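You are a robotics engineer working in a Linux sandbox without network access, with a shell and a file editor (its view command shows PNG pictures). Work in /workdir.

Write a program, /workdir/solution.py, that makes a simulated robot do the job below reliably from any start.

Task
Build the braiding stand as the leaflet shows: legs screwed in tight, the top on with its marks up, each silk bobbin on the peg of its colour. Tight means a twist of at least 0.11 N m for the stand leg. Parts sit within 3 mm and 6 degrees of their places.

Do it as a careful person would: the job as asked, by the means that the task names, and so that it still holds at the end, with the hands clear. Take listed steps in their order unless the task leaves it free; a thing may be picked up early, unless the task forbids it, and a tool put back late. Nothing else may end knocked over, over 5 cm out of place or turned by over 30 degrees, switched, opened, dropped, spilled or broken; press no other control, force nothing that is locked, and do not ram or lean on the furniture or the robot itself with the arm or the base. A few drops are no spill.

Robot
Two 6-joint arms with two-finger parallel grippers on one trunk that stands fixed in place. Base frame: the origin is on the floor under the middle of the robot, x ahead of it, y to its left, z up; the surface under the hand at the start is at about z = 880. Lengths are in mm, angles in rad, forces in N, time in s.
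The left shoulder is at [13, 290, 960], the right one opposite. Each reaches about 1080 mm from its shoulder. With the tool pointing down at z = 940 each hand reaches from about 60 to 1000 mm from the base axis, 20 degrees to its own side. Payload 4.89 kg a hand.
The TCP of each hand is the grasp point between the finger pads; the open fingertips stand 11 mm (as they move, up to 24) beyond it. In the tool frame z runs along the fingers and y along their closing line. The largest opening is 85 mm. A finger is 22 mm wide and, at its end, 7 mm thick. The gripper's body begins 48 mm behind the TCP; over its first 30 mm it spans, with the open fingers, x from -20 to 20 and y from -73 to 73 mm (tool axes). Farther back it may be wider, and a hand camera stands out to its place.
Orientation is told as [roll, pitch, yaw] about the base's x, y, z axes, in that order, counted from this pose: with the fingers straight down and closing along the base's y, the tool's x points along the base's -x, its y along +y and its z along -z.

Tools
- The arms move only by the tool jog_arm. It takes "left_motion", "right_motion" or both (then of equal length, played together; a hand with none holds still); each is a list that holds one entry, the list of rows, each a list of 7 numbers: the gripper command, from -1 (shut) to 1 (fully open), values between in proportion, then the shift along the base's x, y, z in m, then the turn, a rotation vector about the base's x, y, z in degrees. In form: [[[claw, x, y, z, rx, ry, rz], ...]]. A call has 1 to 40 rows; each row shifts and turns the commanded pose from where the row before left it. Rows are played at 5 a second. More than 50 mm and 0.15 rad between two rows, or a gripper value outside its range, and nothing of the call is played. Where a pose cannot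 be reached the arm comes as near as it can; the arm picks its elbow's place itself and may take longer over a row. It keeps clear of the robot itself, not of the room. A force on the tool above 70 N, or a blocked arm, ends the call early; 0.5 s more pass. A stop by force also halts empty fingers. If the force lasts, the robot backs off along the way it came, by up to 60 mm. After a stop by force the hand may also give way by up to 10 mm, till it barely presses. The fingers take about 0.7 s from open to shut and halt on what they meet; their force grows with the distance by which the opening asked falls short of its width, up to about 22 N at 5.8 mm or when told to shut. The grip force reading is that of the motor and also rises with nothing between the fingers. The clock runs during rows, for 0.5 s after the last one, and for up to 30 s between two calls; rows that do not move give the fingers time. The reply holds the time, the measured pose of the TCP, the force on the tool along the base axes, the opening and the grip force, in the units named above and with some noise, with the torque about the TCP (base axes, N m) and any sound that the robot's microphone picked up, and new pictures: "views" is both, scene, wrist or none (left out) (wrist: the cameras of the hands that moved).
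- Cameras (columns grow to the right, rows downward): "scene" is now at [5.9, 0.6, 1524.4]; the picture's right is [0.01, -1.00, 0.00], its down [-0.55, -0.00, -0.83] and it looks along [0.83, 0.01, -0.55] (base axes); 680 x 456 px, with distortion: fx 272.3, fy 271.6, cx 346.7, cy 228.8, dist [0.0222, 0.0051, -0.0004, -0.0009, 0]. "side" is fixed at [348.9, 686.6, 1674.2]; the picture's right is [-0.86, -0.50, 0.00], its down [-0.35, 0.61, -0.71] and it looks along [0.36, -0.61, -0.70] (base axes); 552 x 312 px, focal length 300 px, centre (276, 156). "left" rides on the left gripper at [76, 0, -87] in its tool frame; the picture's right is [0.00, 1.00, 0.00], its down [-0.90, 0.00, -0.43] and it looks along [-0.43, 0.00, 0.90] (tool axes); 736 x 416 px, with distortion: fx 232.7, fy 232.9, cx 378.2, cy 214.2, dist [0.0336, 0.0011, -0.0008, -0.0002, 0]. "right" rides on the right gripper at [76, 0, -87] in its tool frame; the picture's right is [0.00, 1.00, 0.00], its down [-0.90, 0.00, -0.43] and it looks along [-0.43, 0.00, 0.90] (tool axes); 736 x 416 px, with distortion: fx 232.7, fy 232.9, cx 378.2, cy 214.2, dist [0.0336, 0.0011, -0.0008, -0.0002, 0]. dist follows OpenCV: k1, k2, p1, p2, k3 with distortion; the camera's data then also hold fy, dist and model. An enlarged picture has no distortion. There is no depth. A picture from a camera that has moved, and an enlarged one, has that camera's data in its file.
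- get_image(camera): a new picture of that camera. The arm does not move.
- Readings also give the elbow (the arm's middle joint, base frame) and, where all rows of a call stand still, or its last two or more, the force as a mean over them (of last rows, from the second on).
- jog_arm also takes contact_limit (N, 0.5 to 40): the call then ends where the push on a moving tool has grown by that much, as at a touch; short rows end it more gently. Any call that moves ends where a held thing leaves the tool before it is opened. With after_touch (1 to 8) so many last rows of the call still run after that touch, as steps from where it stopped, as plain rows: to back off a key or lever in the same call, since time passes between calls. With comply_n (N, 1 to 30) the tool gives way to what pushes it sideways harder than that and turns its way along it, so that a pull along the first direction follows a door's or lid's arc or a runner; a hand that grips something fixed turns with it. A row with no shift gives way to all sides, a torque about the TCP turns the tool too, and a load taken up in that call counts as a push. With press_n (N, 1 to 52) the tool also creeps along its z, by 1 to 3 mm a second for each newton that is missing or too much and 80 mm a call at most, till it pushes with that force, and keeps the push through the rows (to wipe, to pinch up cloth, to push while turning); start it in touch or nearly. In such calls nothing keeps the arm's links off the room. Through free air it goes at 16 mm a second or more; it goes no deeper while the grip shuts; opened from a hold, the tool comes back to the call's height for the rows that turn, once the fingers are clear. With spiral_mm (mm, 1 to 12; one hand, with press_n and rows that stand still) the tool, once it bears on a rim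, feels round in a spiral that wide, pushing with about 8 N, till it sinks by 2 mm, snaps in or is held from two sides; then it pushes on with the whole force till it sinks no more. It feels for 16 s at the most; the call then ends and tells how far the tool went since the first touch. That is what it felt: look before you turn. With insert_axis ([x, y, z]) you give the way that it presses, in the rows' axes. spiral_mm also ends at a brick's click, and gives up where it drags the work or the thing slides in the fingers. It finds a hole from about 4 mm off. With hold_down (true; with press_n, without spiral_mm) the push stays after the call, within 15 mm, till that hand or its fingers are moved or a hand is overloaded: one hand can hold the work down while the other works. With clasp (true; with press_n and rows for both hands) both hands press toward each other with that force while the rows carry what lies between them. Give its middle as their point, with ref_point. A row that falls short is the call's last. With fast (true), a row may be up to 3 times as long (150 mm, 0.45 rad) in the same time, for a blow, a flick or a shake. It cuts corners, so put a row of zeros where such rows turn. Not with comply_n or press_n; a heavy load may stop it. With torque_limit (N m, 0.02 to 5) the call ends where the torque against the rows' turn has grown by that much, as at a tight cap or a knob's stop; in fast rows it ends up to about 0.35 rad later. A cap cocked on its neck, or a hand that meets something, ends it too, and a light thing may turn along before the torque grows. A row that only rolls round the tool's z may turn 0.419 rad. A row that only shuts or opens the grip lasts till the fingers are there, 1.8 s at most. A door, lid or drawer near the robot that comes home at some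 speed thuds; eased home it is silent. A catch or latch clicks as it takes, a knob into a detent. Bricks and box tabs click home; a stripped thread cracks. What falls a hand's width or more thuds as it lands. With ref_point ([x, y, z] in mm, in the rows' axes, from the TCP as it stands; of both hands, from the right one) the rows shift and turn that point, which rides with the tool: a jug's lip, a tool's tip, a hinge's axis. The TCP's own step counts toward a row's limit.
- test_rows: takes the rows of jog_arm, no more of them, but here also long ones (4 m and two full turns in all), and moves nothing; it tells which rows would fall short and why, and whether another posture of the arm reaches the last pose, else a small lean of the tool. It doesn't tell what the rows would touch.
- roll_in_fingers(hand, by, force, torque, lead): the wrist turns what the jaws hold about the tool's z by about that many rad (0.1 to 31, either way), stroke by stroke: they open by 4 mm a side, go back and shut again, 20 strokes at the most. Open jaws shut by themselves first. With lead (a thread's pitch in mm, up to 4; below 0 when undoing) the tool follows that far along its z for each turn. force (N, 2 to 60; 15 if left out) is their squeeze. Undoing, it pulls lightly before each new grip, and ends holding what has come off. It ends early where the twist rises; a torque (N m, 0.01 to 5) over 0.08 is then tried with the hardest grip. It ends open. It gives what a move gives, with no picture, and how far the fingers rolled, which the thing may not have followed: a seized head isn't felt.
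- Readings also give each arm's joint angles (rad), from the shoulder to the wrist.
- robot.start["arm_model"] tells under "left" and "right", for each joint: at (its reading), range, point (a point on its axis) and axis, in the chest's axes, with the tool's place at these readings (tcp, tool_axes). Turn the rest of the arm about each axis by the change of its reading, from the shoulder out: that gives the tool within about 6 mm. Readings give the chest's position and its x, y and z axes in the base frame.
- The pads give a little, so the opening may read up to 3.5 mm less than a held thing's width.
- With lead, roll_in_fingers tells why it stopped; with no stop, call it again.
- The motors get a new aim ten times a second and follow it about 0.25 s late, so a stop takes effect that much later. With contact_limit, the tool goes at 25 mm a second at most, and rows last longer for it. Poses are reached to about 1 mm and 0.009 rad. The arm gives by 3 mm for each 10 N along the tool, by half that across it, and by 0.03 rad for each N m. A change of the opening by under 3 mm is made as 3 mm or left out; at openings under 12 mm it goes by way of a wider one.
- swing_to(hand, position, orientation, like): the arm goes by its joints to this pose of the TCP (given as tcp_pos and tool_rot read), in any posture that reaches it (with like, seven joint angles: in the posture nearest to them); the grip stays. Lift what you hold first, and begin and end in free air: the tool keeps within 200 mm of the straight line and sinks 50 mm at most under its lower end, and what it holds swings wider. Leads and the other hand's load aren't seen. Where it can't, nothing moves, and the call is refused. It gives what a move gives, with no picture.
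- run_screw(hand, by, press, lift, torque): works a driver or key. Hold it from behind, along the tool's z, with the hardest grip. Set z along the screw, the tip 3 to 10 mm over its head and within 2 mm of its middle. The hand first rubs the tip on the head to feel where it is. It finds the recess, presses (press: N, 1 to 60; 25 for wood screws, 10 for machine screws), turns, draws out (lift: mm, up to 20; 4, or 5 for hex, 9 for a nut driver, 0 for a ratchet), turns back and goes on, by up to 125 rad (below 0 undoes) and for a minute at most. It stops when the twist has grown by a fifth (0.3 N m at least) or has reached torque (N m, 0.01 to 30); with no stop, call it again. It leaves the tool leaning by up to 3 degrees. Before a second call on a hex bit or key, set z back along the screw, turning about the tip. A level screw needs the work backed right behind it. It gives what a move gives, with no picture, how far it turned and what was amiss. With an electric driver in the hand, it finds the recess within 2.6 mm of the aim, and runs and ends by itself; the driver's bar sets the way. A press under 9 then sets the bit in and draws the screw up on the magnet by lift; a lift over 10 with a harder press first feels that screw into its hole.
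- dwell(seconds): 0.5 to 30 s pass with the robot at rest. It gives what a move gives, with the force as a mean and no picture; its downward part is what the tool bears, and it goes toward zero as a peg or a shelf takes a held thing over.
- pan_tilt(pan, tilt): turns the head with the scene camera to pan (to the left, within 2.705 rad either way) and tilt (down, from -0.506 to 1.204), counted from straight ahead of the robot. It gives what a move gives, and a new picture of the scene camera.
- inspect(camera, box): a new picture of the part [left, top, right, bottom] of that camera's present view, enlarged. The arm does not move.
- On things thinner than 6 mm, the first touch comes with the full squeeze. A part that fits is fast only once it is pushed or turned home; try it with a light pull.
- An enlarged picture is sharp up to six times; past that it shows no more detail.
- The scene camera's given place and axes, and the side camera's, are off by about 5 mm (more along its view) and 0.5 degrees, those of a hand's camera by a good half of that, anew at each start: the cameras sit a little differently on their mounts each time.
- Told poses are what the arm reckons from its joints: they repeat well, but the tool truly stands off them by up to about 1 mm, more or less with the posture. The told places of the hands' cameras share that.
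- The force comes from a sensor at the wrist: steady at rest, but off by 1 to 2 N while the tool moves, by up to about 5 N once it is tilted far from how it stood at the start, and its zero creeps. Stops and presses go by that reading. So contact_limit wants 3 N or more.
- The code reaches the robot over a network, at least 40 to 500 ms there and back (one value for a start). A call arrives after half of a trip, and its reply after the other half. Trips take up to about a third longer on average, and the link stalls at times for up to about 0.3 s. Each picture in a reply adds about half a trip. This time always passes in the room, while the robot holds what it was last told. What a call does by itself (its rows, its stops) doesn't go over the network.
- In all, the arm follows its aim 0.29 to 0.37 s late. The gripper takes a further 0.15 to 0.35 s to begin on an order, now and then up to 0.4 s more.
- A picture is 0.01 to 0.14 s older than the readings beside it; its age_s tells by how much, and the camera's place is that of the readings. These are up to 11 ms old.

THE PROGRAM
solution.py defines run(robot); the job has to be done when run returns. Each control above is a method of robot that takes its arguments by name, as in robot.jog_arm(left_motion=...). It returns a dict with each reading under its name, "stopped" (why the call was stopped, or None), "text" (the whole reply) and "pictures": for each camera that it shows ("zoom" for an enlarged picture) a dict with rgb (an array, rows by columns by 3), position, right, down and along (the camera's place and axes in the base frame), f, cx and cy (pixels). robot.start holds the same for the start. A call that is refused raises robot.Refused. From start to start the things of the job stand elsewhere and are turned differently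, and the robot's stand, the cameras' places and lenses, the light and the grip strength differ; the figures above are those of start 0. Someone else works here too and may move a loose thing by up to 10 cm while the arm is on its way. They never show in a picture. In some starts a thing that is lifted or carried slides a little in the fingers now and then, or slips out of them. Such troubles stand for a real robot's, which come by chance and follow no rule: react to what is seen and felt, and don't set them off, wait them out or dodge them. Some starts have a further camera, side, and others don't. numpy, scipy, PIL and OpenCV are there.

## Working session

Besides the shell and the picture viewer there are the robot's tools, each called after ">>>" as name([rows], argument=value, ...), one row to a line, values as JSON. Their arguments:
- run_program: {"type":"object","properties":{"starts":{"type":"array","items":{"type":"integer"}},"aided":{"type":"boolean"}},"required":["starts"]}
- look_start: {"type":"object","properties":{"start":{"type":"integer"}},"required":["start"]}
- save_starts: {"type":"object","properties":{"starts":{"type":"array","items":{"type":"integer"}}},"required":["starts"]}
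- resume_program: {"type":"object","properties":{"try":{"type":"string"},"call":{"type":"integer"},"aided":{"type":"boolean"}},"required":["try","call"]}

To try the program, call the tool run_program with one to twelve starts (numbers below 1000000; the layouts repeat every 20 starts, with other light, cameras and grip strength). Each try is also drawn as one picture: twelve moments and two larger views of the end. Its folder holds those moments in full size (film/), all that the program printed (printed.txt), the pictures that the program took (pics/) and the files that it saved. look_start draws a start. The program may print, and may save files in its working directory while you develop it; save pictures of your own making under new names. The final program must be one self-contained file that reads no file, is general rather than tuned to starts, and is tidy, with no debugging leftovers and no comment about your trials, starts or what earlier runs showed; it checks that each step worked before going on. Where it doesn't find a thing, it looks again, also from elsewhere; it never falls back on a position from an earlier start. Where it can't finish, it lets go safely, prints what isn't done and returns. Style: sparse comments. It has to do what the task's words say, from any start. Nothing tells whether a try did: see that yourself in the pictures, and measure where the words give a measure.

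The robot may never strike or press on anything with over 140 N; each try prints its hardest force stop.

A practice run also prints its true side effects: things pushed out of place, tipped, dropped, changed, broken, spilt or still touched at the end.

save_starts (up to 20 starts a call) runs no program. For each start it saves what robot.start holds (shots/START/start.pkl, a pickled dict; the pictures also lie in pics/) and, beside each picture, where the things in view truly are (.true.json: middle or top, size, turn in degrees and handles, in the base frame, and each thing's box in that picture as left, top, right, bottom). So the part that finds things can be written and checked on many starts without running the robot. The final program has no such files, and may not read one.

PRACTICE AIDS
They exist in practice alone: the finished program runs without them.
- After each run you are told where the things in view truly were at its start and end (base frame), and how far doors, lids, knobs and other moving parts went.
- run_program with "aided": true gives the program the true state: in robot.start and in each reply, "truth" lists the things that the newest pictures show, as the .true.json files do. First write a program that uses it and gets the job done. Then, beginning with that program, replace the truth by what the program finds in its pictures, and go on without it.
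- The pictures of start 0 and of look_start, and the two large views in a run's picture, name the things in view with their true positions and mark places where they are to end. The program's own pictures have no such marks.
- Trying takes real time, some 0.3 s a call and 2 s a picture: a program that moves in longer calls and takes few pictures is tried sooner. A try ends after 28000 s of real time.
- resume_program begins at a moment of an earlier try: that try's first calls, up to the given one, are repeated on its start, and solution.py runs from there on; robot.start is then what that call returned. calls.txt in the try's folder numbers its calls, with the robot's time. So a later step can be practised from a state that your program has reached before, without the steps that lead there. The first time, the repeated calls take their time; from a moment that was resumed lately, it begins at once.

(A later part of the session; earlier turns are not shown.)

>>> run_program(starts=[216,217,218,219,220,221,222,223,224,225,226,227])

```text
start 216: the program ran to its end; ended at 674 s after 278 calls; force stops 0; side effects: none; picture: runs/016_start216/film.png
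truly, at the start (base frame, mm): round stand top middle [708.0, 396.0, 901.0], turned -111.0 degrees; silk bobbin middle [667.0, -210.0, 912.0], turned -98.0 degrees; silk bobbin middle [612.0, -123.0, 912.0], turned 128.0 degrees; silk bobbin middle [794.0, 77.0, 912.0], turned 149.0 degrees; silk bobbin middle [849.0, 167.0, 897.0], turned -89.0 degrees; stand leg middle [770.0, -125.0, 988.0], turned -90.0 degrees; stand leg middle [770.0, -185.0, 988.0], turned -90.0 degrees; stand leg middle [770.0, -245.0, 988.0], turned -90.0 degrees; stand leg middle [770.0, -305.0, 988.0], turned -90.0 degrees; bag sealer arm middle [460.0, -784.0, 1020.0], turned to 20.0 degrees (shut 20.0, open 0.0); braiding stand base middle [602.0, 65.0, 917.0], turned -90.0 degrees; button packet middle [360.0, -570.0, 883.0], turned -90.0 degrees; bag sealer middle [422.0, -810.0, 927.0], turned -90.0 degrees; braiding stand board middle [670.0, 65.0, 895.0], turned -90.0 degrees; bag sealer cord middle [606.0, -704.0, 887.0]; bag sealer timer dial middle [430.0, -930.0, 912.0], turned to 0.0 degrees (shut 0.0, open 210.0)
truly, at the end (base frame, mm): round stand top middle [601.0, 65.0, 1075.0], turned 180.0 degrees; silk bobbin middle [566.0, 167.0, 936.0], turned -173.0 degrees; silk bobbin middle [637.0, 167.0, 936.0], turned 155.0 degrees; silk bobbin middle [637.0, -37.0, 936.0], turned 119.0 degrees; silk bobbin middle [565.0, -37.0, 936.0], turned -162.0 degrees; stand leg middle [638.0, 102.0, 994.0], turned -24.0 degrees; stand leg middle [564.0, 102.0, 994.0], turned -69.0 degrees; stand leg middle [638.0, 28.0, 994.0], turned -52.0 degrees; stand leg middle [564.0, 28.0, 994.0], turned -56.0 degrees; button packet middle [360.0, -570.0, 883.0], turned -90.0 degrees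; bag sealer arm middle [460.0, -784.0, 1020.0], turned to 20.0 degrees (shut 20.0, open 0.0); repair ticket middle [370.0, 710.0, 881.0], turned -90.0 degrees; rubber stamp middle [470.0, 710.0, 919.0], turned -90.0 degrees; gummed tape dispenser lever middle [505.0, 872.0, 1066.0], turned to -0.0 degrees (shut 0.0, open 65.0); bag sealer middle [422.0, -810.0, 927.0], turned -90.0 degrees
truly, parts that move: bag sealer arm turns from 20 (shut) to 0 (open) degrees: 20 at the start, 20 to 20 on the way, 20 at the end; bag sealer timer dial turns from 0 (shut) to 210 (open) degrees: 0 at the start, 0 to 0 on the way, 0 at the end; gummed tape dispenser lever turns from 0 (shut) to 65 (open) degrees: -0 at the start, -0 to -0 on the way, -0 at the end; packing table top center drawer slides from 0 (shut) to 288 (open) mm: 0 at the start, 0 to 0 on the way, 0 at the end; button press ram slides from 0 (shut) to 44 (open) mm: -0 at the start, -0 to -0 on the way, -0 at the end; card embosser roller yoke slides from 0 (shut) to 4 (open) mm: 0 at the start, 0 to 0 on the way, 0 at the end; card embosser roller turns from 0 (shut) to 360 (open) degrees: 0 at the start, 0 to 0 on the way, 0 at the end; card embosser lower roller turns from 0 (shut) to 360 (open) degrees: 0 at the start, 0 to 0 on the way, 0 at the end
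Trouble: the green bobbin slipped out of the fingers
The stand is built.

start 217: the program ran to its end; ended at 533 s after 247 calls; force stops 0; side effects: none; picture: runs/016_start217/film.png
truly, at the start (base frame, mm): round stand top middle [639.0, 496.0, 901.0], turned -69.0 degrees; silk bobbin middle [661.0, 30.0, 912.0], turned -46.0 degrees; silk bobbin middle [663.0, -42.0, 912.0], turned 77.0 degrees; silk bobbin middle [757.0, 330.0, 912.0], turned 80.0 degrees; silk bobbin middle [691.0, 125.0, 912.0], turned -54.0 degrees; stand leg middle [720.0, -25.0, 988.0], turned -90.0 degrees; stand leg middle [720.0, -85.0, 988.0], turned -90.0 degrees; stand leg middle [720.0, -145.0, 988.0], turned -90.0 degrees; stand leg middle [720.0, -205.0, 988.0], turned -90.0 degrees; bag sealer arm middle [410.0, -684.0, 1020.0], turned to 20.0 degrees (shut 20.0, open 0.0); bag sealer middle [372.0, -710.0, 927.0], turned -90.0 degrees; button packet middle [310.0, -470.0, 883.0], turned -90.0 degrees; bag sealer cord middle [556.0, -604.0, 887.0]; braiding stand base middle [552.0, 165.0, 917.0], turned -90.0 degrees; bag sealer timer dial middle [380.0, -830.0, 912.0], turned to 0.0 degrees (shut 0.0, open 210.0); paste dauber middle [800.0, 420.0, 909.0], turned 90.0 degrees
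truly, at the end (base frame, mm): round stand top middle [552.0, 164.0, 1075.0], turned -90.0 degrees; silk bobbin middle [515.0, 266.0, 936.0], turned -14.0 degrees; silk bobbin middle [586.0, 266.0, 936.0], turned 108.0 degrees; silk bobbin middle [588.0, 62.0, 936.0], turned -175.0 degrees; silk bobbin middle [516.0, 62.0, 936.0], turned 97.0 degrees; stand leg middle [588.0, 201.0, 994.0], turned -56.0 degrees; stand leg middle [514.0, 201.0, 994.0], turned -54.0 degrees; stand leg middle [589.0, 127.0, 994.0], turned -53.0 degrees; stand leg middle [515.0, 127.0, 994.0], turned -53.0 degrees; bag sealer arm middle [410.0, -684.0, 1020.0], turned to 20.0 degrees (shut 20.0, open 0.0); button packet middle [310.0, -470.0, 883.0], turned -90.0 degrees; bag sealer middle [372.0, -710.0, 927.0], turned -90.0 degrees; bag sealer cord middle [556.0, -604.0, 887.0]; rubber stamp middle [420.0, 810.0, 919.0], turned -90.0 degrees; bag sealer timer dial middle [380.0, -830.0, 912.0], turned to 0.0 degrees (shut 0.0, open 210.0); bag sealer plug middle [693.0, -470.0, 965.0], turned -90.0 degrees
truly, parts that move: bag sealer arm turns from 20 (shut) to 0 (open) degrees: 20 at the start, 20 to 20 on the way, 20 at the end; bag sealer timer dial turns from 0 (shut) to 210 (open) degrees: 0 at the start, 0 to 0 on the way, 0 at the end; packing table top center drawer slides from 0 (shut) to 288 (open) mm: 0 at the start, 0 to 0 on the way, 0 at the end; button press ram slides from 0 (shut) to 44 (open) mm: -0 at the start, -0 to -0 on the way, -0 at the end; button press lever turns from -55 (shut) to -5 (open) degrees: -55 at the start, -55 to -55 on the way, -55 at the end; button press die tray slides from 0 (shut) to 85 (open) mm: 0 at the start, 0 to 0 on the way,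 0 at the end
The stand is built.

start 218: the program ran to its end; ended at 556 s after 245 calls; force stops 0; side effects: none; picture: runs/016_start218/film.png
truly, at the start (base frame, mm): round stand top middle [726.0, 353.0, 901.0], turned 166.0 degrees; silk bobbin middle [793.0, -5.0, 912.0], turned -90.0 degrees; silk bobbin middle [717.0, -259.0, 912.0], turned -59.0 degrees; silk bobbin middle [713.0, 35.0, 912.0], turned 29.0 degrees; silk bobbin middle [739.0, -102.0, 912.0], turned 35.0 degrees; stand leg middle [770.0, -175.0, 988.0], turned -90.0 degrees; stand leg middle [770.0, -235.0, 988.0], turned -90.0 degrees; stand leg middle [770.0, -295.0, 988.0], turned -90.0 degrees; stand leg middle [770.0, -355.0, 988.0], turned -90.0 degrees; braiding stand base middle [602.0, 15.0, 917.0], turned -90.0 degrees
truly, at the end (base frame, mm): round stand top middle [604.0, 13.0, 1075.0], turned -180.0 degrees; silk bobbin middle [567.0, 114.0, 936.0], turned -90.0 degrees; silk bobbin middle [639.0, 115.0, 936.0], turned -124.0 degrees; silk bobbin middle [640.0, -89.0, 936.0], turned -121.0 degrees; silk bobbin middle [568.0, -89.0, 936.0], turned 156.0 degrees; stand leg middle [640.0, 50.0, 994.0], turned -19.0 degrees; stand leg middle [566.0, 50.0, 994.0], turned -70.0 degrees; stand leg middle [640.0, -24.0, 994.0], turned -54.0 degrees; stand leg middle [566.0, -24.0, 994.0], turned -52.0 degrees; button packet middle [360.0, -620.0, 883.0], turned -90.0 degrees; repair ticket middle [370.0, 660.0, 881.0], turned -90.0 degrees; rubber stamp middle [470.0, 660.0, 919.0], turned -90.0 degrees; gummed tape dispenser lever middle [505.0, 822.0, 1066.0], turned to -0.0 degrees (shut 0.0, open 65.0); bag sealer arm middle [460.0,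 -834.0, 1020.0], turned to 20.0 degrees (shut 20.0, open 0.0)
truly, parts that move: gummed tape dispenser lever turns from 0 (shut) to 65 (open) degrees: -0 at the start, -0 to -0 on the way, -0 at the end; packing table top center drawer slides from 0 (shut) to 288 (open) mm: 0 at the start, 0 to 0 on the way, 0 at the end; card embosser roller yoke slides from 0 (shut) to 4 (open) mm: 0 at the start, 0 to 0 on the way, 0 at the end; bag sealer arm turns from 20 (shut) to 0 (open) degrees: 20 at the start, 20 to 20 on the way, 20 at the end
The stand is built.

start 219: the program ran to its end; ended at 558 s after 244 calls; force stops 0; side effects: none; picture: runs/016_start219/film.png
truly, at the start (base frame, mm): round stand top middle [699.0, 353.0, 901.0], turned -156.0 degrees; silk bobbin middle [858.0, 143.0, 897.0], turned -85.0 degrees; silk bobbin middle [679.0, -280.0, 912.0], turned 96.0 degrees; silk bobbin middle [617.0, -168.0, 912.0], turned 47.0 degrees; silk bobbin middle [663.0, 190.0, 912.0], turned 6.0 degrees; stand leg middle [770.0, -175.0, 988.0], turned -90.0 degrees; stand leg middle [770.0, -235.0, 988.0], turned -90.0 degrees; stand leg middle [770.0, -295.0, 988.0], turned -90.0 degrees; stand leg middle [770.0, -355.0, 988.0], turned -90.0 degrees; braiding stand base middle [602.0, 15.0, 917.0], turned -90.0 degrees; braiding stand board middle [670.0, 15.0, 895.0], turned -90.0 degrees; paste dauber middle [850.0, 270.0, 909.0], turned 90.0 degrees
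truly, at the end (base frame, mm): round stand top middle [601.0, 13.0, 1075.0], turned -180.0 degrees; silk bobbin middle [565.0, 115.0, 936.0], turned 72.0 degrees; silk bobbin middle [637.0, 116.0, 936.0], turned 48.0 degrees; silk bobbin middle [638.0, -88.0, 936.0], turned 62.0 degrees; silk bobbin middle [566.0, -89.0, 936.0], turned 77.0 degrees; stand leg middle [638.0, 51.0, 994.0], turned -22.0 degrees; stand leg middle [564.0, 51.0, 994.0], turned -69.0 degrees; stand leg middle [639.0, -23.0, 994.0], turned -64.0 degrees; stand leg middle [565.0, -23.0, 994.0], turned -56.0 degrees; button packet middle [360.0, -620.0, 883.0], turned -90.0 degrees; repair ticket middle [370.0, 660.0, 881.0], turned -90.0 degrees; rubber stamp middle [470.0, 660.0, 919.0], turned -90.0 degrees; gummed tape dispenser lever middle [505.0, 822.0, 1066.0], turned to -0.0 degrees (shut 0.0, open 65.0); bag sealer arm middle [460.0, -834.0, 1020.0], turned to 20.0 degrees (shut 20.0, open 0.0)
truly, parts that move: gummed tape dispenser lever turns from 0 (shut) to 65 (open) degrees: -0 at the start, -0 to -0 on the way, -0 at the end; bag sealer arm turns from 20 (shut) to 0 (open) degrees: 20 at the start, 20 to 20 on the way, 20 at the end; packing table top center drawer slides from 0 (shut) to 288 (open) mm: 0 at the start, 0 to 0 on the way, 0 at the end; card embosser roller yoke slides from 0 (shut) to 4 (open) mm: 0 at the start, 0 to 0 on the way, 0 at the end; card embosser roller turns from 0 (shut) to 360 (open) degrees: 0 at the start, 0 to 0 on the way, 0 at the end; card embosser lower roller turns from 0 (shut) to 360 (open) degrees: 0 at the start, 0 to 0 on the way, 0 at the end
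The stand is built.

start 220: the program ran to its end; ended at 557 s after 253 calls; force stops 0; side effects: none; picture: runs/016_start220/film.png
truly, at the start (base frame, mm): round stand top middle [704.0, 359.0, 901.0], turned -34.0 degrees; silk bobbin middle [783.0, -13.0, 912.0], turned -179.0 degrees; silk bobbin middle [640.0, -279.0, 912.0], turned -84.0 degrees; silk bobbin middle [787.0, -111.0, 912.0], turned -88.0 degrees; silk bobbin middle [745.0, 103.0, 912.0], turned -61.0 degrees; stand leg middle [770.0, -175.0, 988.0], turned -90.0 degrees; stand leg middle [770.0, -235.0, 988.0], turned -90.0 degrees; stand leg middle [770.0, -295.0, 988.0], turned -90.0 degrees; stand leg middle [770.0, -355.0, 988.0], turned -90.0 degrees; bag sealer arm middle [460.0, -834.0, 1020.0], turned to 20.0 degrees (shut 20.0, open 0.0); braiding stand base middle [602.0, 15.0, 917.0], turned -90.0 degrees; button packet middle [360.0, -620.0, 883.0], turned -90.0 degrees; braiding stand board middle [670.0, 15.0, 895.0], turned -90.0 degrees; bag sealer middle [423.0, -860.0, 927.0], turned -90.0 degrees; bag sealer cord middle [607.0, -754.0, 887.0]
truly, at the end (base frame, mm): round stand top middle [602.0, 14.0, 1075.0], turned -90.0 degrees; silk bobbin middle [566.0, 116.0, 936.0], turned -163.0 degrees; silk bobbin middle [638.0, 117.0, 936.0], turned -132.0 degrees; silk bobbin middle [638.0, -86.0, 936.0], turned -38.0 degrees; silk bobbin middle [567.0, -87.0, 936.0], turned 19.0 degrees; stand leg middle [639.0, 52.0, 994.0], turned -18.0 degrees; stand leg middle [565.0, 52.0, 994.0], turned -54.0 degrees; stand leg middle [639.0, -22.0, 994.0], turned -60.0 degrees; stand leg middle [565.0, -22.0, 994.0], turned -52.0 degrees; button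 packet middle [360.0, -620.0, 883.0], turned -90.0 degrees; repair ticket middle [370.0, 660.0, 881.0], turned -90.0 degrees; rubber stamp middle [470.0, 660.0, 919.0], turned -90.0 degrees; gummed tape dispenser lever middle [505.0, 822.0, 1066.0], turned to -0.0 degrees (shut 0.0, open 65.0); bag sealer arm middle [460.0, -834.0, 1020.0], turned to 20.0 degrees (shut 20.0, open 0.0)
truly, parts that move: bag sealer arm turns from 20 (shut) to 0 (open) degrees: 20 at the start, 20 to 20 on the way, 20 at the end; gummed tape dispenser lever turns from 0 (shut) to 65 (open) degrees: -0 at the start, -0 to -0 on the way, -0 at the end; packing table top center drawer slides from 0 (shut) to 288 (open) mm: 0 at the start, 0 to 0 on the way, 0 at the end; card embosser roller yoke slides from 0 (shut) to 4 (open) mm: 0 at the start, 0 to 0 on the way, 0 at the end; card embosser lower roller turns from 0 (shut) to 360 (open) degrees: 0 at the start, 0 to 0 on the way, 0 at the end
The stand is built.

start 221: the program ran to its end; ended at 622 s after 255 calls; force stops 0; side effects: none; picture: runs/016_start221/film.png
truly, at the start (base frame, mm): round stand top middle [671.0, 342.0, 901.0], turned 89.0 degrees; silk bobbin middle [737.0, -5.0, 912.0], turned 76.0 degrees; silk bobbin middle [565.0, -138.0, 912.0], turned -125.0 degrees; silk bobbin middle [661.0, 116.0, 912.0], turned 95.0 degrees; silk bobbin middle [738.0, 125.0, 912.0], turned -21.0 degrees; stand leg middle [720.0, -125.0, 988.0], turned -90.0 degrees; stand leg middle [720.0, -185.0, 988.0], turned -90.0 degrees; stand leg middle [720.0, -245.0, 988.0], turned -90.0 degrees; stand leg middle [720.0, -305.0, 988.0], turned -90.0 degrees; braiding stand base middle [552.0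, 65.0, 917.0], turned -90.0 degrees; braiding stand board middle [620.0, 65.0, 895.0], turned -90.0 degrees; paste dauber middle [800.0, 320.0, 909.0], turned 90.0 degrees; paste pot middle [810.0, 400.0, 894.0], turned -90.0 degrees; bag sealer plug middle [693.0, -570.0, 965.0], turned -90.0 degrees
truly, at the end (base frame, mm): round stand top middle [553.0, 65.0, 1075.0], turned 90.0 degrees; silk bobbin middle [517.0, 168.0, 936.0], turned -42.0 degrees; silk bobbin middle [589.0, 168.0, 936.0], turned -95.0 degrees; silk bobbin middle [590.0, -35.0, 936.0], turned 51.0 degrees; silk bobbin middle [518.0, -36.0, 936.0], turned 59.0 degrees; stand leg middle [590.0, 103.0, 994.0], turned -9.0 degrees; stand leg middle [516.0, 103.0, 994.0], turned -93.0 degrees; stand leg middle [590.0, 29.0, 994.0], turned -53.0 degrees; stand leg middle [516.0, 29.0, 994.0], turned -52.0 degrees; button packet middle [310.0, -570.0, 883.0], turned -90.0 degrees; bag sealer arm middle [410.0, -784.0, 1020.0], turned to 20.0 degrees (shut 20.0, open 0.0); rubber stamp middle [420.0, 710.0, 919.0], turned -90.0 degrees; repair ticket middle [320.0, 710.0, 881.0], turned -90.0 degrees; bag sealer middle [372.0, -810.0, 927.0], turned -90.0 degrees; bag sealer cord middle [556.0, -704.0, 887.0]; bag sealer plug middle [693.0, -570.0, 965.0], turned -90.0 degrees
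truly, parts that move: packing table top center drawer slides from 0 (shut) to 288 (open) mm: 0 at the start, 0 to 0 on the way, 0 at the end; button press lever turns from -55 (shut) to -5 (open) degrees: -55 at the start, -55 to -55 on the way, -55 at the end; card embosser roller yoke slides from 0 (shut) to 4 (open) mm: 0 at the start, 0 to 0 on the way, 0 at the end; card embosser lower roller turns from 0 (shut) to 360 (open) degrees: 0 at the start, 0 to 0 on the way, 0 at the end; bag sealer arm turns from 20 (shut) to 0 (open) degrees: 20 at the start, 20 to 20 on the way, 20 at the end
Trouble: the red bobbin slipped out of the fingers
The stand is built.

start 222: the program ran to its end; ended at 647 s after 284 calls; force stops 0; side effects: none; picture: runs/016_start222/film.png
truly, at the start (base frame, mm): round stand top middle [701.0, 486.0, 901.0], turned 127.0 degrees; silk bobbin middle [573.0, -43.0, 912.0], turned -151.0 degrees; silk bobbin middle [699.0, -81.0, 912.0], turned -127.0 degrees; silk bobbin middle [724.0, 92.0, 912.0], turned -140.0 degrees; silk bobbin middle [848.0, 268.0, 897.0], turned 83.0 degrees; stand leg middle [770.0, -25.0, 988.0], turned -90.0 degrees; stand leg middle [770.0, -85.0, 988.0], turned -90.0 degrees; stand leg middle [770.0, -145.0, 988.0], turned -90.0 degrees; stand leg middle [770.0, -205.0, 988.0], turned -90.0 degrees; bag sealer arm middle [460.0, -684.0, 1020.0], turned to 20.0 degrees (shut 20.0, open 0.0); braiding stand base middle [602.0, 165.0, 917.0], turned -90.0 degrees; bag sealer middle [423.0, -710.0, 927.0], turned -90.0 degrees; button packet middle [360.0, -470.0, 883.0], turned -90.0 degrees; braiding stand board middle [670.0, 165.0, 895.0], turned -90.0 degrees; bag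 sealer timer dial middle [430.0, -830.0, 912.0], turned to 0.0 degrees (shut 0.0, open 210.0); bag sealer cord middle [607.0, -604.0, 887.0]
truly, at the end (base frame, mm): round stand top middle [603.0, 164.0, 1075.0], turned 90.0 degrees; silk bobbin middle [566.0, 265.0, 936.0], turned -121.0 degrees; silk bobbin middle [638.0, 266.0, 936.0], turned -108.0 degrees; silk bobbin middle [638.0, 62.0, 936.0], turned 39.0 degrees; silk bobbin middle [566.0, 62.0, 936.0], turned 77.0 degrees; stand leg middle [639.0, 201.0, 994.0], turned -82.0 degrees; stand leg middle [565.0, 201.0, 994.0], turned -60.0 degrees; stand leg middle [639.0, 127.0, 994.0], turned -71.0 degrees; stand leg middle [565.0, 127.0, 994.0], turned -50.0 degrees; bag sealer arm middle [460.0, -684.0, 1020.0], turned to 20.0 degrees (shut 20.0, open 0.0); button packet middle [360.0, -470.0, 883.0], turned -90.0 degrees; bag sealer middle [423.0, -710.0, 927.0], turned -90.0 degrees; bag sealer cord middle [607.0, -604.0, 887.0]; repair ticket middle [370.0, 810.0, 881.0], turned -90.0 degrees; rubber stamp middle [470.0, 810.0, 919.0], turned -90.0 degrees; bag sealer timer dial middle [430.0, -830.0, 912.0], turned to 0.0 degrees (shut 0.0, open 210.0)
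truly, parts that move: bag sealer arm turns from 20 (shut) to 0 (open) degrees: 20 at the start, 20 to 20 on the way, 20 at the end; bag sealer timer dial turns from 0 (shut) to 210 (open) degrees: 0 at the start, 0 to 0 on the way, 0 at the end; packing table top center drawer slides from 0 (shut) to 288 (open) mm: 0 at the start, 0 to 0 on the way, 0 at the end; button press lever turns from -55 (shut) to -5 (open) degrees: -55 at the start, -55 to -55 on the way, -55 at the end; card embosser roller yoke slides from 0 (shut) to 4 (open) mm: 0 at the start, 0 to 0 on the way, 0 at the end; card embosser lower roller turns from 0 (shut) to 360 (open) degrees: 0 at the start, 0 to 0 on the way, 0 at the end
Trouble: the yellow bobbin slipped out of the fingers
The stand is built.

start 223: the program ran to its end; ended at 662 s after 287 calls; force stops 0; side effects: none; picture: runs/016_start223/film.png
truly, at the start (base frame, mm): round stand top middle [620.0, 326.0, 901.0], turned -14.0 degrees; silk bobbin middle [663.0, 88.0, 912.0], turned -23.0 degrees; silk bobbin middle [667.0, -120.0, 912.0], turned -12.0 degrees; silk bobbin middle [757.0, 197.0, 912.0], turned -77.0 degrees; silk bobbin middle [671.0, 159.0, 912.0], turned 91.0 degrees; stand leg middle [720.0, -125.0, 988.0], turned -90.0 degrees; stand leg middle [720.0, -185.0, 988.0], turned -90.0 degrees; stand leg middle [720.0, -245.0, 988.0], turned -90.0 degrees; stand leg middle [720.0, -305.0, 988.0], turned -90.0 degrees; braiding stand base middle [552.0, 65.0, 917.0], turned -90.0 degrees; braiding stand board middle [620.0, 65.0, 895.0], turned -90.0 degrees; leaflet middle [880.0, -78.0, 1013.0], turned -90.0 degrees; bag sealer plug middle [693.0, -570.0, 965.0], turned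 -90.0 degrees; yellow t-shirt middle [889.0, -388.0, 918.0], its own corners (two of the hem, then the upper outer ends) [[807.0, -396.0, 886.0], [873.0, -383.0, 886.0], [937.0, -486.0, 886.0], [831.0, -320.0, 886.0]], the middle of its top edge [969.0, -409.0, 886.0], 19% lying open
truly, at the end (base frame, mm): round stand top middle [552.0, 66.0, 1075.0], turned 0.0 degrees; silk bobbin middle [516.0, 167.0, 936.0], turned -84.0 degrees; silk bobbin middle [588.0, 168.0, 936.0], turned -57.0 degrees; silk bobbin middle [588.0, -36.0, 936.0], turned -164.0 degrees; silk bobbin middle [516.0, -36.0, 936.0], turned 150.0 degrees; stand leg middle [589.0, 102.0, 994.0], turned -9.0 degrees; stand leg middle [515.0, 103.0, 994.0], turned -54.0 degrees; stand leg middle [589.0, 28.0, 994.0], turned -56.0 degrees; stand leg middle [515.0, 29.0, 994.0], turned -50.0 degrees; button packet middle [310.0, -570.0, 883.0], turned -90.0 degrees; bag sealer arm middle [410.0, -784.0, 1020.0], turned to 20.0 degrees (shut 20.0, open 0.0); rubber stamp middle [420.0, 710.0, 919.0], turned -90.0 degrees; repair ticket middle [320.0, 710.0, 881.0], turned -90.0 degrees; gummed tape dispenser lever middle [455.0, 872.0, 1066.0], turned to -0.0 degrees (shut 0.0, open 65.0); bag sealer middle [372.0, -810.0, 927.0], turned -90.0 degrees; bag sealer cord middle [556.0, -704.0, 887.0]
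truly, parts that move: gummed tape dispenser lever turns from 0 (shut) to 65 (open) degrees: -0 at the start, -0 to -0 on the way, -0 at the end; bag sealer arm turns from 20 (shut) to 0 (open) degrees: 20 at the start, 20 to 20 on the way, 20 at the end; packing table top center drawer slides from 0 (shut) to 288 (open) mm: 0 at the start, 0 to 0 on the way, 0 at the end; card embosser roller yoke slides from 0 (shut) to 4 (open) mm: 0 at the start, 0 to 0 on the way, 0 at the end
Trouble: the red bobbin slipped out of the fingers
Trouble: the yellow bobbin slipped out of the fingers
The stand is built.

start 224: the program ran to its end; ended at 524 s after 241 calls; force stops 0; side effects: none; picture: runs/016_start224/film.png
truly, at the start (base frame, mm): round stand top middle [663.0, 331.0, 901.0], turned -158.0 degrees; silk bobbin middle [766.0, -122.0, 912.0], turned 125.0 degrees; silk bobbin middle [693.0, -222.0, 912.0], turned -130.0 degrees; silk bobbin middle [762.0, 84.0, 912.0], turned 132.0 degrees; silk bobbin middle [753.0, -23.0, 912.0], turned 178.0 degrees; stand leg middle [770.0, -175.0, 988.0], turned -90.0 degrees; stand leg middle [770.0, -235.0, 988.0], turned -90.0 degrees; stand leg middle [770.0, -295.0, 988.0], turned -90.0 degrees; stand leg middle [770.0, -355.0, 988.0], turned -90.0 degrees; braiding stand base middle [602.0, 15.0, 917.0], turned -90.0 degrees; braiding stand board middle [670.0, 15.0, 895.0], turned -90.0 degrees; paste dauber middle [850.0, 270.0, 909.0], turned 90.0 degrees
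truly, at the end (base frame, mm): round stand top middle [602.0, 17.0, 1075.0], turned 180.0 degrees; silk bobbin middle [565.0, 119.0, 936.0], turned 22.0 degrees; silk bobbin middle [638.0, 118.0, 936.0], turned 120.0 degrees; silk bobbin middle [637.0, -85.0, 936.0], turned 142.0 degrees; silk bobbin middle [566.0, -85.0, 936.0], turned 177.0 degrees; stand leg middle [638.0, 54.0, 994.0], turned -24.0 degrees; stand leg middle [564.0, 54.0, 994.0], turned -15.0 degrees; stand leg middle [638.0, -20.0, 994.0], turned -56.0 degrees; stand leg middle [564.0, -20.0, 994.0], turned -57.0 degrees; button packet middle [360.0, -620.0, 883.0], turned -90.0 degrees; repair ticket middle [370.0, 660.0, 881.0], turned -90.0 degrees; rubber stamp middle [470.0, 660.0, 919.0], turned -90.0 degrees; gummed tape dispenser lever middle [505.0, 822.0, 1066.0], turned to -0.0 degrees (shut 0.0, open 65.0); bag sealer arm middle [460.0, -834.0, 1020.0], turned to 20.0 degrees (shut 20.0, open 0.0)
truly, parts that move: bag sealer arm turns from 20 (shut) to 0 (open) degrees: 20 at the start, 20 to 20 on the way, 20 at the end; gummed tape dispenser lever turns from 0 (shut) to 65 (open) degrees: -0 at the start, -0 to -0 on the way, -0 at the end; packing table top center drawer slides from 0 (shut) to 288 (open) mm: 0 at the start, 0 to 0 on the way, 0 at the end
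The stand is built.

start 225: the program ran to its end; ended at 552 s after 248 calls; force stops 0; side effects: none; picture: runs/016_start225/film.png
truly, at the start (base frame, mm): round stand top middle [649.0, 317.0, 901.0], turned 139.0 degrees; silk bobbin middle [716.0, -62.0, 912.0], turned 50.0 degrees; silk bobbin middle [641.0, -283.0, 912.0], turned 40.0 degrees; silk bobbin middle [786.0, -24.0, 912.0], turned -51.0 degrees; silk bobbin middle [725.0, 169.0, 912.0], turned 142.0 degrees; stand leg middle [770.0, -175.0, 988.0], turned -90.0 degrees; stand leg middle [770.0, -235.0, 988.0], turned -90.0 degrees; stand leg middle [770.0, -295.0, 988.0], turned -90.0 degrees; stand leg middle [770.0, -355.0, 988.0], turned -90.0 degrees; braiding stand base middle [602.0, 15.0, 917.0], turned -90.0 degrees
truly, at the end (base frame, mm): round stand top middle [602.0, 16.0, 1075.0], turned 90.0 degrees; silk bobbin middle [567.0, 117.0, 936.0], turned 108.0 degrees; silk bobbin middle [638.0, 117.0, 936.0], turned -66.0 degrees; silk bobbin middle [639.0, -86.0, 936.0], turned 9.0 degrees; silk bobbin middle [567.0, -87.0, 936.0], turned -143.0 degrees; stand leg middle [639.0, 53.0, 994.0], turned -23.0 degrees; stand leg middle [565.0, 52.0, 994.0], turned -53.0 degrees; stand leg middle [639.0, -21.0, 994.0], turned -54.0 degrees; stand leg middle [565.0, -22.0, 994.0], turned -56.0 degrees; button packet middle [360.0, -620.0, 883.0], turned -90.0 degrees; repair ticket middle [370.0, 660.0, 881.0], turned -90.0 degrees; rubber stamp middle [470.0, 660.0, 919.0], turned -90.0 degrees; gummed tape dispenser lever middle [505.0, 822.0, 1066.0], turned to -0.0 degrees (shut 0.0, open 65.0); bag sealer arm middle [460.0, -834.0, 1020.0], turned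 to 20.0 degrees (shut 20.0, open 0.0)
truly, parts that move: gummed tape dispenser lever turns from 0 (shut) to 65 (open) degrees: -0 at the start, -0 to -0 on the way, -0 at the end; bag sealer arm turns from 20 (shut) to 0 (open) degrees: 20 at the start, 20 to 20 on the way, 20 at the end; packing table top center drawer slides from 0 (shut) to 288 (open) mm: 0 at the start, 0 to 0 on the way, 0 at the end
The stand is built.

start 226: the program ran to its end; ended at 614 s after 250 calls; force stops 0; side effects: none; picture: runs/016_start226/film.png
truly, at the start (base frame, mm): round stand top middle [689.0, 471.0, 901.0], turned -92.0 degrees; silk bobbin middle [803.0, 33.0, 912.0], turned -88.0 degrees; silk bobbin middle [676.0, -93.0, 912.0], turned 60.0 degrees; silk bobbin middle [736.0, 297.0, 912.0], turned -153.0 degrees; silk bobbin middle [735.0, 124.0, 912.0], turned 162.0 degrees; stand leg middle [770.0, -25.0, 988.0], turned -90.0 degrees; stand leg middle [770.0, -85.0, 988.0], turned -90.0 degrees; stand leg middle [770.0, -145.0, 988.0], turned -90.0 degrees; stand leg middle [770.0, -205.0, 988.0], turned -90.0 degrees; braiding stand base middle [602.0, 165.0, 917.0], turned -90.0 degrees; bag sealer plug middle [743.0, -470.0, 965.0], turned -90.0 degrees; braiding stand board middle [670.0, 165.0, 895.0], turned -90.0 degrees; button packet middle [360.0, -470.0, 883.0], turned -90.0 degrees
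truly, at the end (base frame, mm): round stand top middle [604.0, 166.0, 1075.0], turned -90.0 degrees; silk bobbin middle [568.0, 267.0, 936.0], turned -132.0 degrees; silk bobbin middle [640.0, 267.0, 936.0], turned -30.0 degrees; silk bobbin middle [640.0, 64.0, 936.0], turned -79.0 degrees; silk bobbin middle [567.0, 63.0, 936.0], turned 146.0 degrees; stand leg middle [640.0, 202.0, 994.0], turned -84.0 degrees; stand leg middle [566.0, 202.0, 994.0], turned -59.0 degrees; stand leg middle [640.0, 128.0, 994.0], turned -75.0 degrees; stand leg middle [566.0, 128.0, 994.0], turned -54.0 degrees; bag sealer arm middle [460.0, -684.0, 1020.0], turned to 20.0 degrees (shut 20.0, open 0.0); button packet middle [360.0, -470.0, 883.0], turned -90.0 degrees; bag sealer middle [422.0, -710.0, 927.0], turned -90.0 degrees; bag sealer cord middle [606.0, -604.0, 887.0]; repair ticket middle [370.0, 810.0, 881.0], turned -90.0 degrees; bag sealer timer dial middle [430.0, -830.0, 912.0], turned to 0.0 degrees (shut 0.0, open 210.0); rubber stamp middle [470.0, 810.0, 919.0], turned -90.0 degrees
truly, parts that move: bag sealer arm turns from 20 (shut) to 0 (open) degrees: 20 at the start, 20 to 20 on the way, 20 at the end; packing table top center drawer slides from 0 (shut) to 288 (open) mm: 0 at the start, 0 to 0 on the way, 0 at the end; button press die tray slides from 0 (shut) to 85 (open) mm: 0 at the start, 0 to 0 on the way, 0 at the end; button press lever turns from -55 (shut) to -5 (open) degrees: -55 at the start, -55 to -55 on the way, -55 at the end; card embosser pressure lever turns from -40 (shut) to 10 (open) degrees: -40 at the start, -40 to -40 on the way, -40 at the end; bag sealer timer dial turns from 0 (shut) to 210 (open) degrees: 0 at the start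, 0 to 0 on the way, 0 at the end
The stand is built.

start 227: the program ran to its end; ended at 548 s after 256 calls; force stops 0; side effects: none; picture: runs/016_start227/film.png
truly, at the start (base frame, mm): round stand top middle [671.0, 354.0, 901.0], turned 3.0 degrees; silk bobbin middle [778.0, 29.0, 912.0], turned -77.0 degrees; silk bobbin middle [704.0, -147.0, 912.0], turned 95.0 degrees; silk bobbin middle [773.0, 174.0, 912.0], turned 78.0 degrees; silk bobbin middle [708.0, 63.0, 912.0], turned -90.0 degrees; stand leg middle [770.0, -75.0, 988.0], turned -90.0 degrees; stand leg middle [770.0, -135.0, 988.0], turned -90.0 degrees; stand leg middle [770.0, -195.0, 988.0], turned -90.0 degrees; stand leg middle [770.0, -255.0, 988.0], turned -90.0 degrees; braiding stand base middle [602.0, 115.0, 917.0], turned -90.0 degrees; bag sealer plug middle [743.0, -520.0, 965.0], turned -90.0 degrees; braiding stand board middle [670.0, 115.0, 895.0], turned -90.0 degrees; button packet middle [360.0, -520.0, 883.0], turned -90.0 degrees
truly, at the end (base frame, mm): round stand top middle [603.0, 115.0, 1075.0], turned 0.0 degrees; silk bobbin middle [567.0, 218.0, 936.0], turned -152.0 degrees; silk bobbin middle [639.0, 218.0, 936.0], turned 26.0 degrees; silk bobbin middle [638.0, 14.0, 936.0], turned -106.0 degrees; silk bobbin middle [567.0, 14.0, 936.0], turned 28.0 degrees; stand leg middle [640.0, 153.0, 994.0], turned -23.0 degrees; stand leg middle [566.0, 153.0, 994.0], turned -60.0 degrees; stand leg middle [640.0, 79.0, 994.0], turned -74.0 degrees; stand leg middle [566.0, 79.0, 994.0], turned -54.0 degrees; bag sealer arm middle [460.0, -734.0, 1020.0], turned to 20.0 degrees (shut 20.0, open 0.0); button packet middle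 [360.0, -520.0, 883.0], turned -90.0 degrees; bag sealer middle [423.0, -760.0, 927.0], turned -90.0 degrees; repair ticket middle [370.0, 760.0, 881.0], turned -90.0 degrees; rubber stamp middle [470.0, 760.0, 919.0], turned -90.0 degrees; bag sealer cord middle [607.0, -654.0, 887.0]
truly, parts that move: bag sealer arm turns from 20 (shut) to 0 (open) degrees: 20 at the start, 20 to 20 on the way, 20 at the end; packing table top center drawer slides from 0 (shut) to 288 (open) mm: 0 at the start, 0 to 0 on the way, 0 at the end; card embosser roller yoke slides from 0 (shut) to 4 (open) mm: 0 at the start, 0 to 0 on the way, 0 at the end
Trouble: the yellow bobbin slipped out of the fingers
The stand is built.
```

```bash
cd /workdir; md5sum solution.py main.py; ls runs | tail -20; ls runs/016_start216; ls runs/016_start216/pics | tail -8; cat mont.py
```

```text
491c67cfb72d86665d99c485c7b2f9fc  solution.py
491c67cfb72d86665d99c485c7b2f9fc  main.py
014_start132
014_start133
014_start134
014_start135
015_start140
015_start145
015_start149
015_start153
016_start216
016_start217
016_start218
016_start219
016_start220
016_start221
016_start222
016_start223
016_start224
016_start225
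016_start226
016_start227
calls.txt
film
film.png
pics
printed.txt
solution.py
313_zoom.json
313_zoom.png
314_zoom.json
314_zoom.png
318_zoom.json
318_zoom.png
320_zoom.json
320_zoom.png
import sys
from PIL import Image, ImageDraw
out=sys.argv[1]; cols=int(sys.argv[2]); fs=sys.argv[3:]
sc=1.0
if fs[0].replace('.','').isdigit(): sc=float(fs[0]); fs=fs[1:]
ims=[Image.open(f).convert('RGB') for f in fs]
ims=[i.resize((int(i.width*sc),int(i.height*sc)),Image.LANCZOS) for i in ims]
w=max(i.width for i in ims); h=max(i.height for i in ims)
W=Image.new('RGB',(w*cols,h*((len(ims)+cols-1)//cols)))
d=ImageDraw.Draw(W)
for k,i in enumerate(ims):
    W.paste(i,((k%cols)*w,(k//cols)*h)); d.text(((k%cols)*w+3,(k//cols)*h+3),'/'.join(fs[k].replace('/pics','').split('/')[-2:]),fill=(255,255,0),stroke_width=1,stroke_fill=(0,0,0))
W.save(out)
```

```bash
cd /workdir; fs=""; for n in $(seq 216 227); do f=$(ls runs/016_start$n/pics/*_zoom.png | sort | tail -1); fs="$fs $f"; python3 -c "from PIL import Image; print('$f', Image.open('$f').size)"; done; python3 mont.py v/m016.png 4 0.6 $fs; python3 -c "from PIL import Image; print(Image.open('v/m016.png').size)"
```

```text
runs/016_start216/pics/320_zoom.png (680, 455)
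runs/016_start217/pics/286_zoom.png (680, 455)
runs/016_start218/pics/287_zoom.png (680, 455)
runs/016_start219/pics/284_zoom.png (680, 455)
runs/016_start220/pics/293_zoom.png (680, 455)
runs/016_start221/pics/296_zoom.png (680, 455)
runs/016_start222/pics/327_zoom.png (680, 455)
runs/016_start223/pics/330_zoom.png (680, 455)
runs/016_start224/pics/280_zoom.png (680, 455)
runs/016_start225/pics/288_zoom.png (680, 455)
runs/016_start226/pics/291_zoom.png (680, 455)
runs/016_start227/pics/296_zoom.png (680, 455)
(1632, 819)
```

View /workdir/v/m016.png

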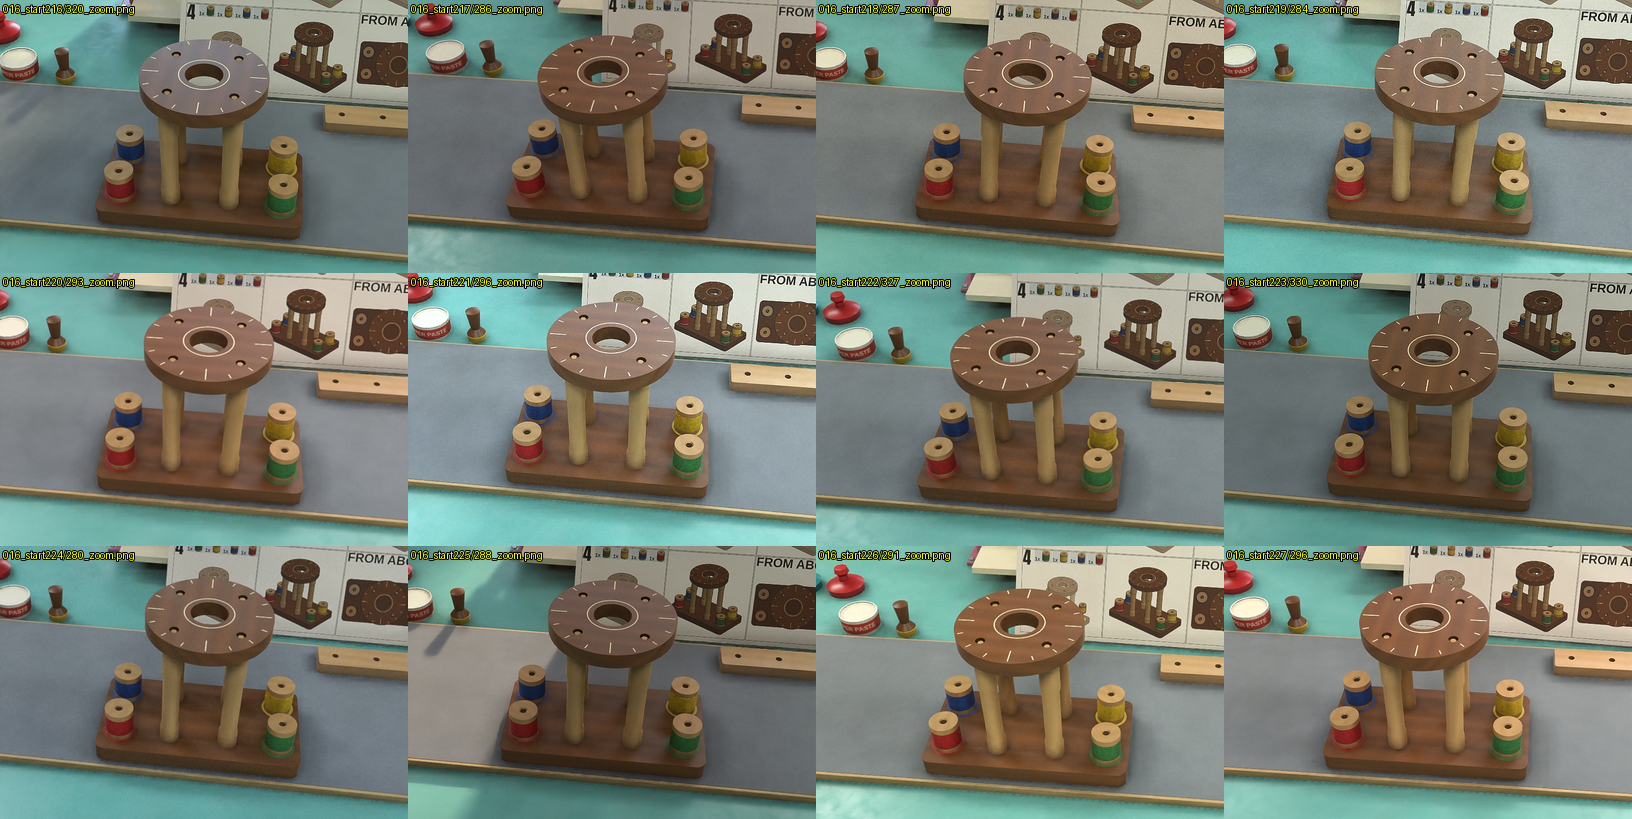

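```bash
cd /workdir; head -5 runs/016_start216/calls.txt | cut -c1-300; grep -n -i "torque" runs/016_start216/calls.txt | cut -c1-260 | head -30; echo; cat runs/016_start216/printed.txt | cut -c1-300 | head -40
```

```text
1 2.5 s jog_arm
2 4.1 s jog_arm
3 5.5 s pan_tilt
4 6.1 s get_image
5 7.2 s inspect

Trouble: the green bobbin slipped out of the fingers
The stand is built.
```

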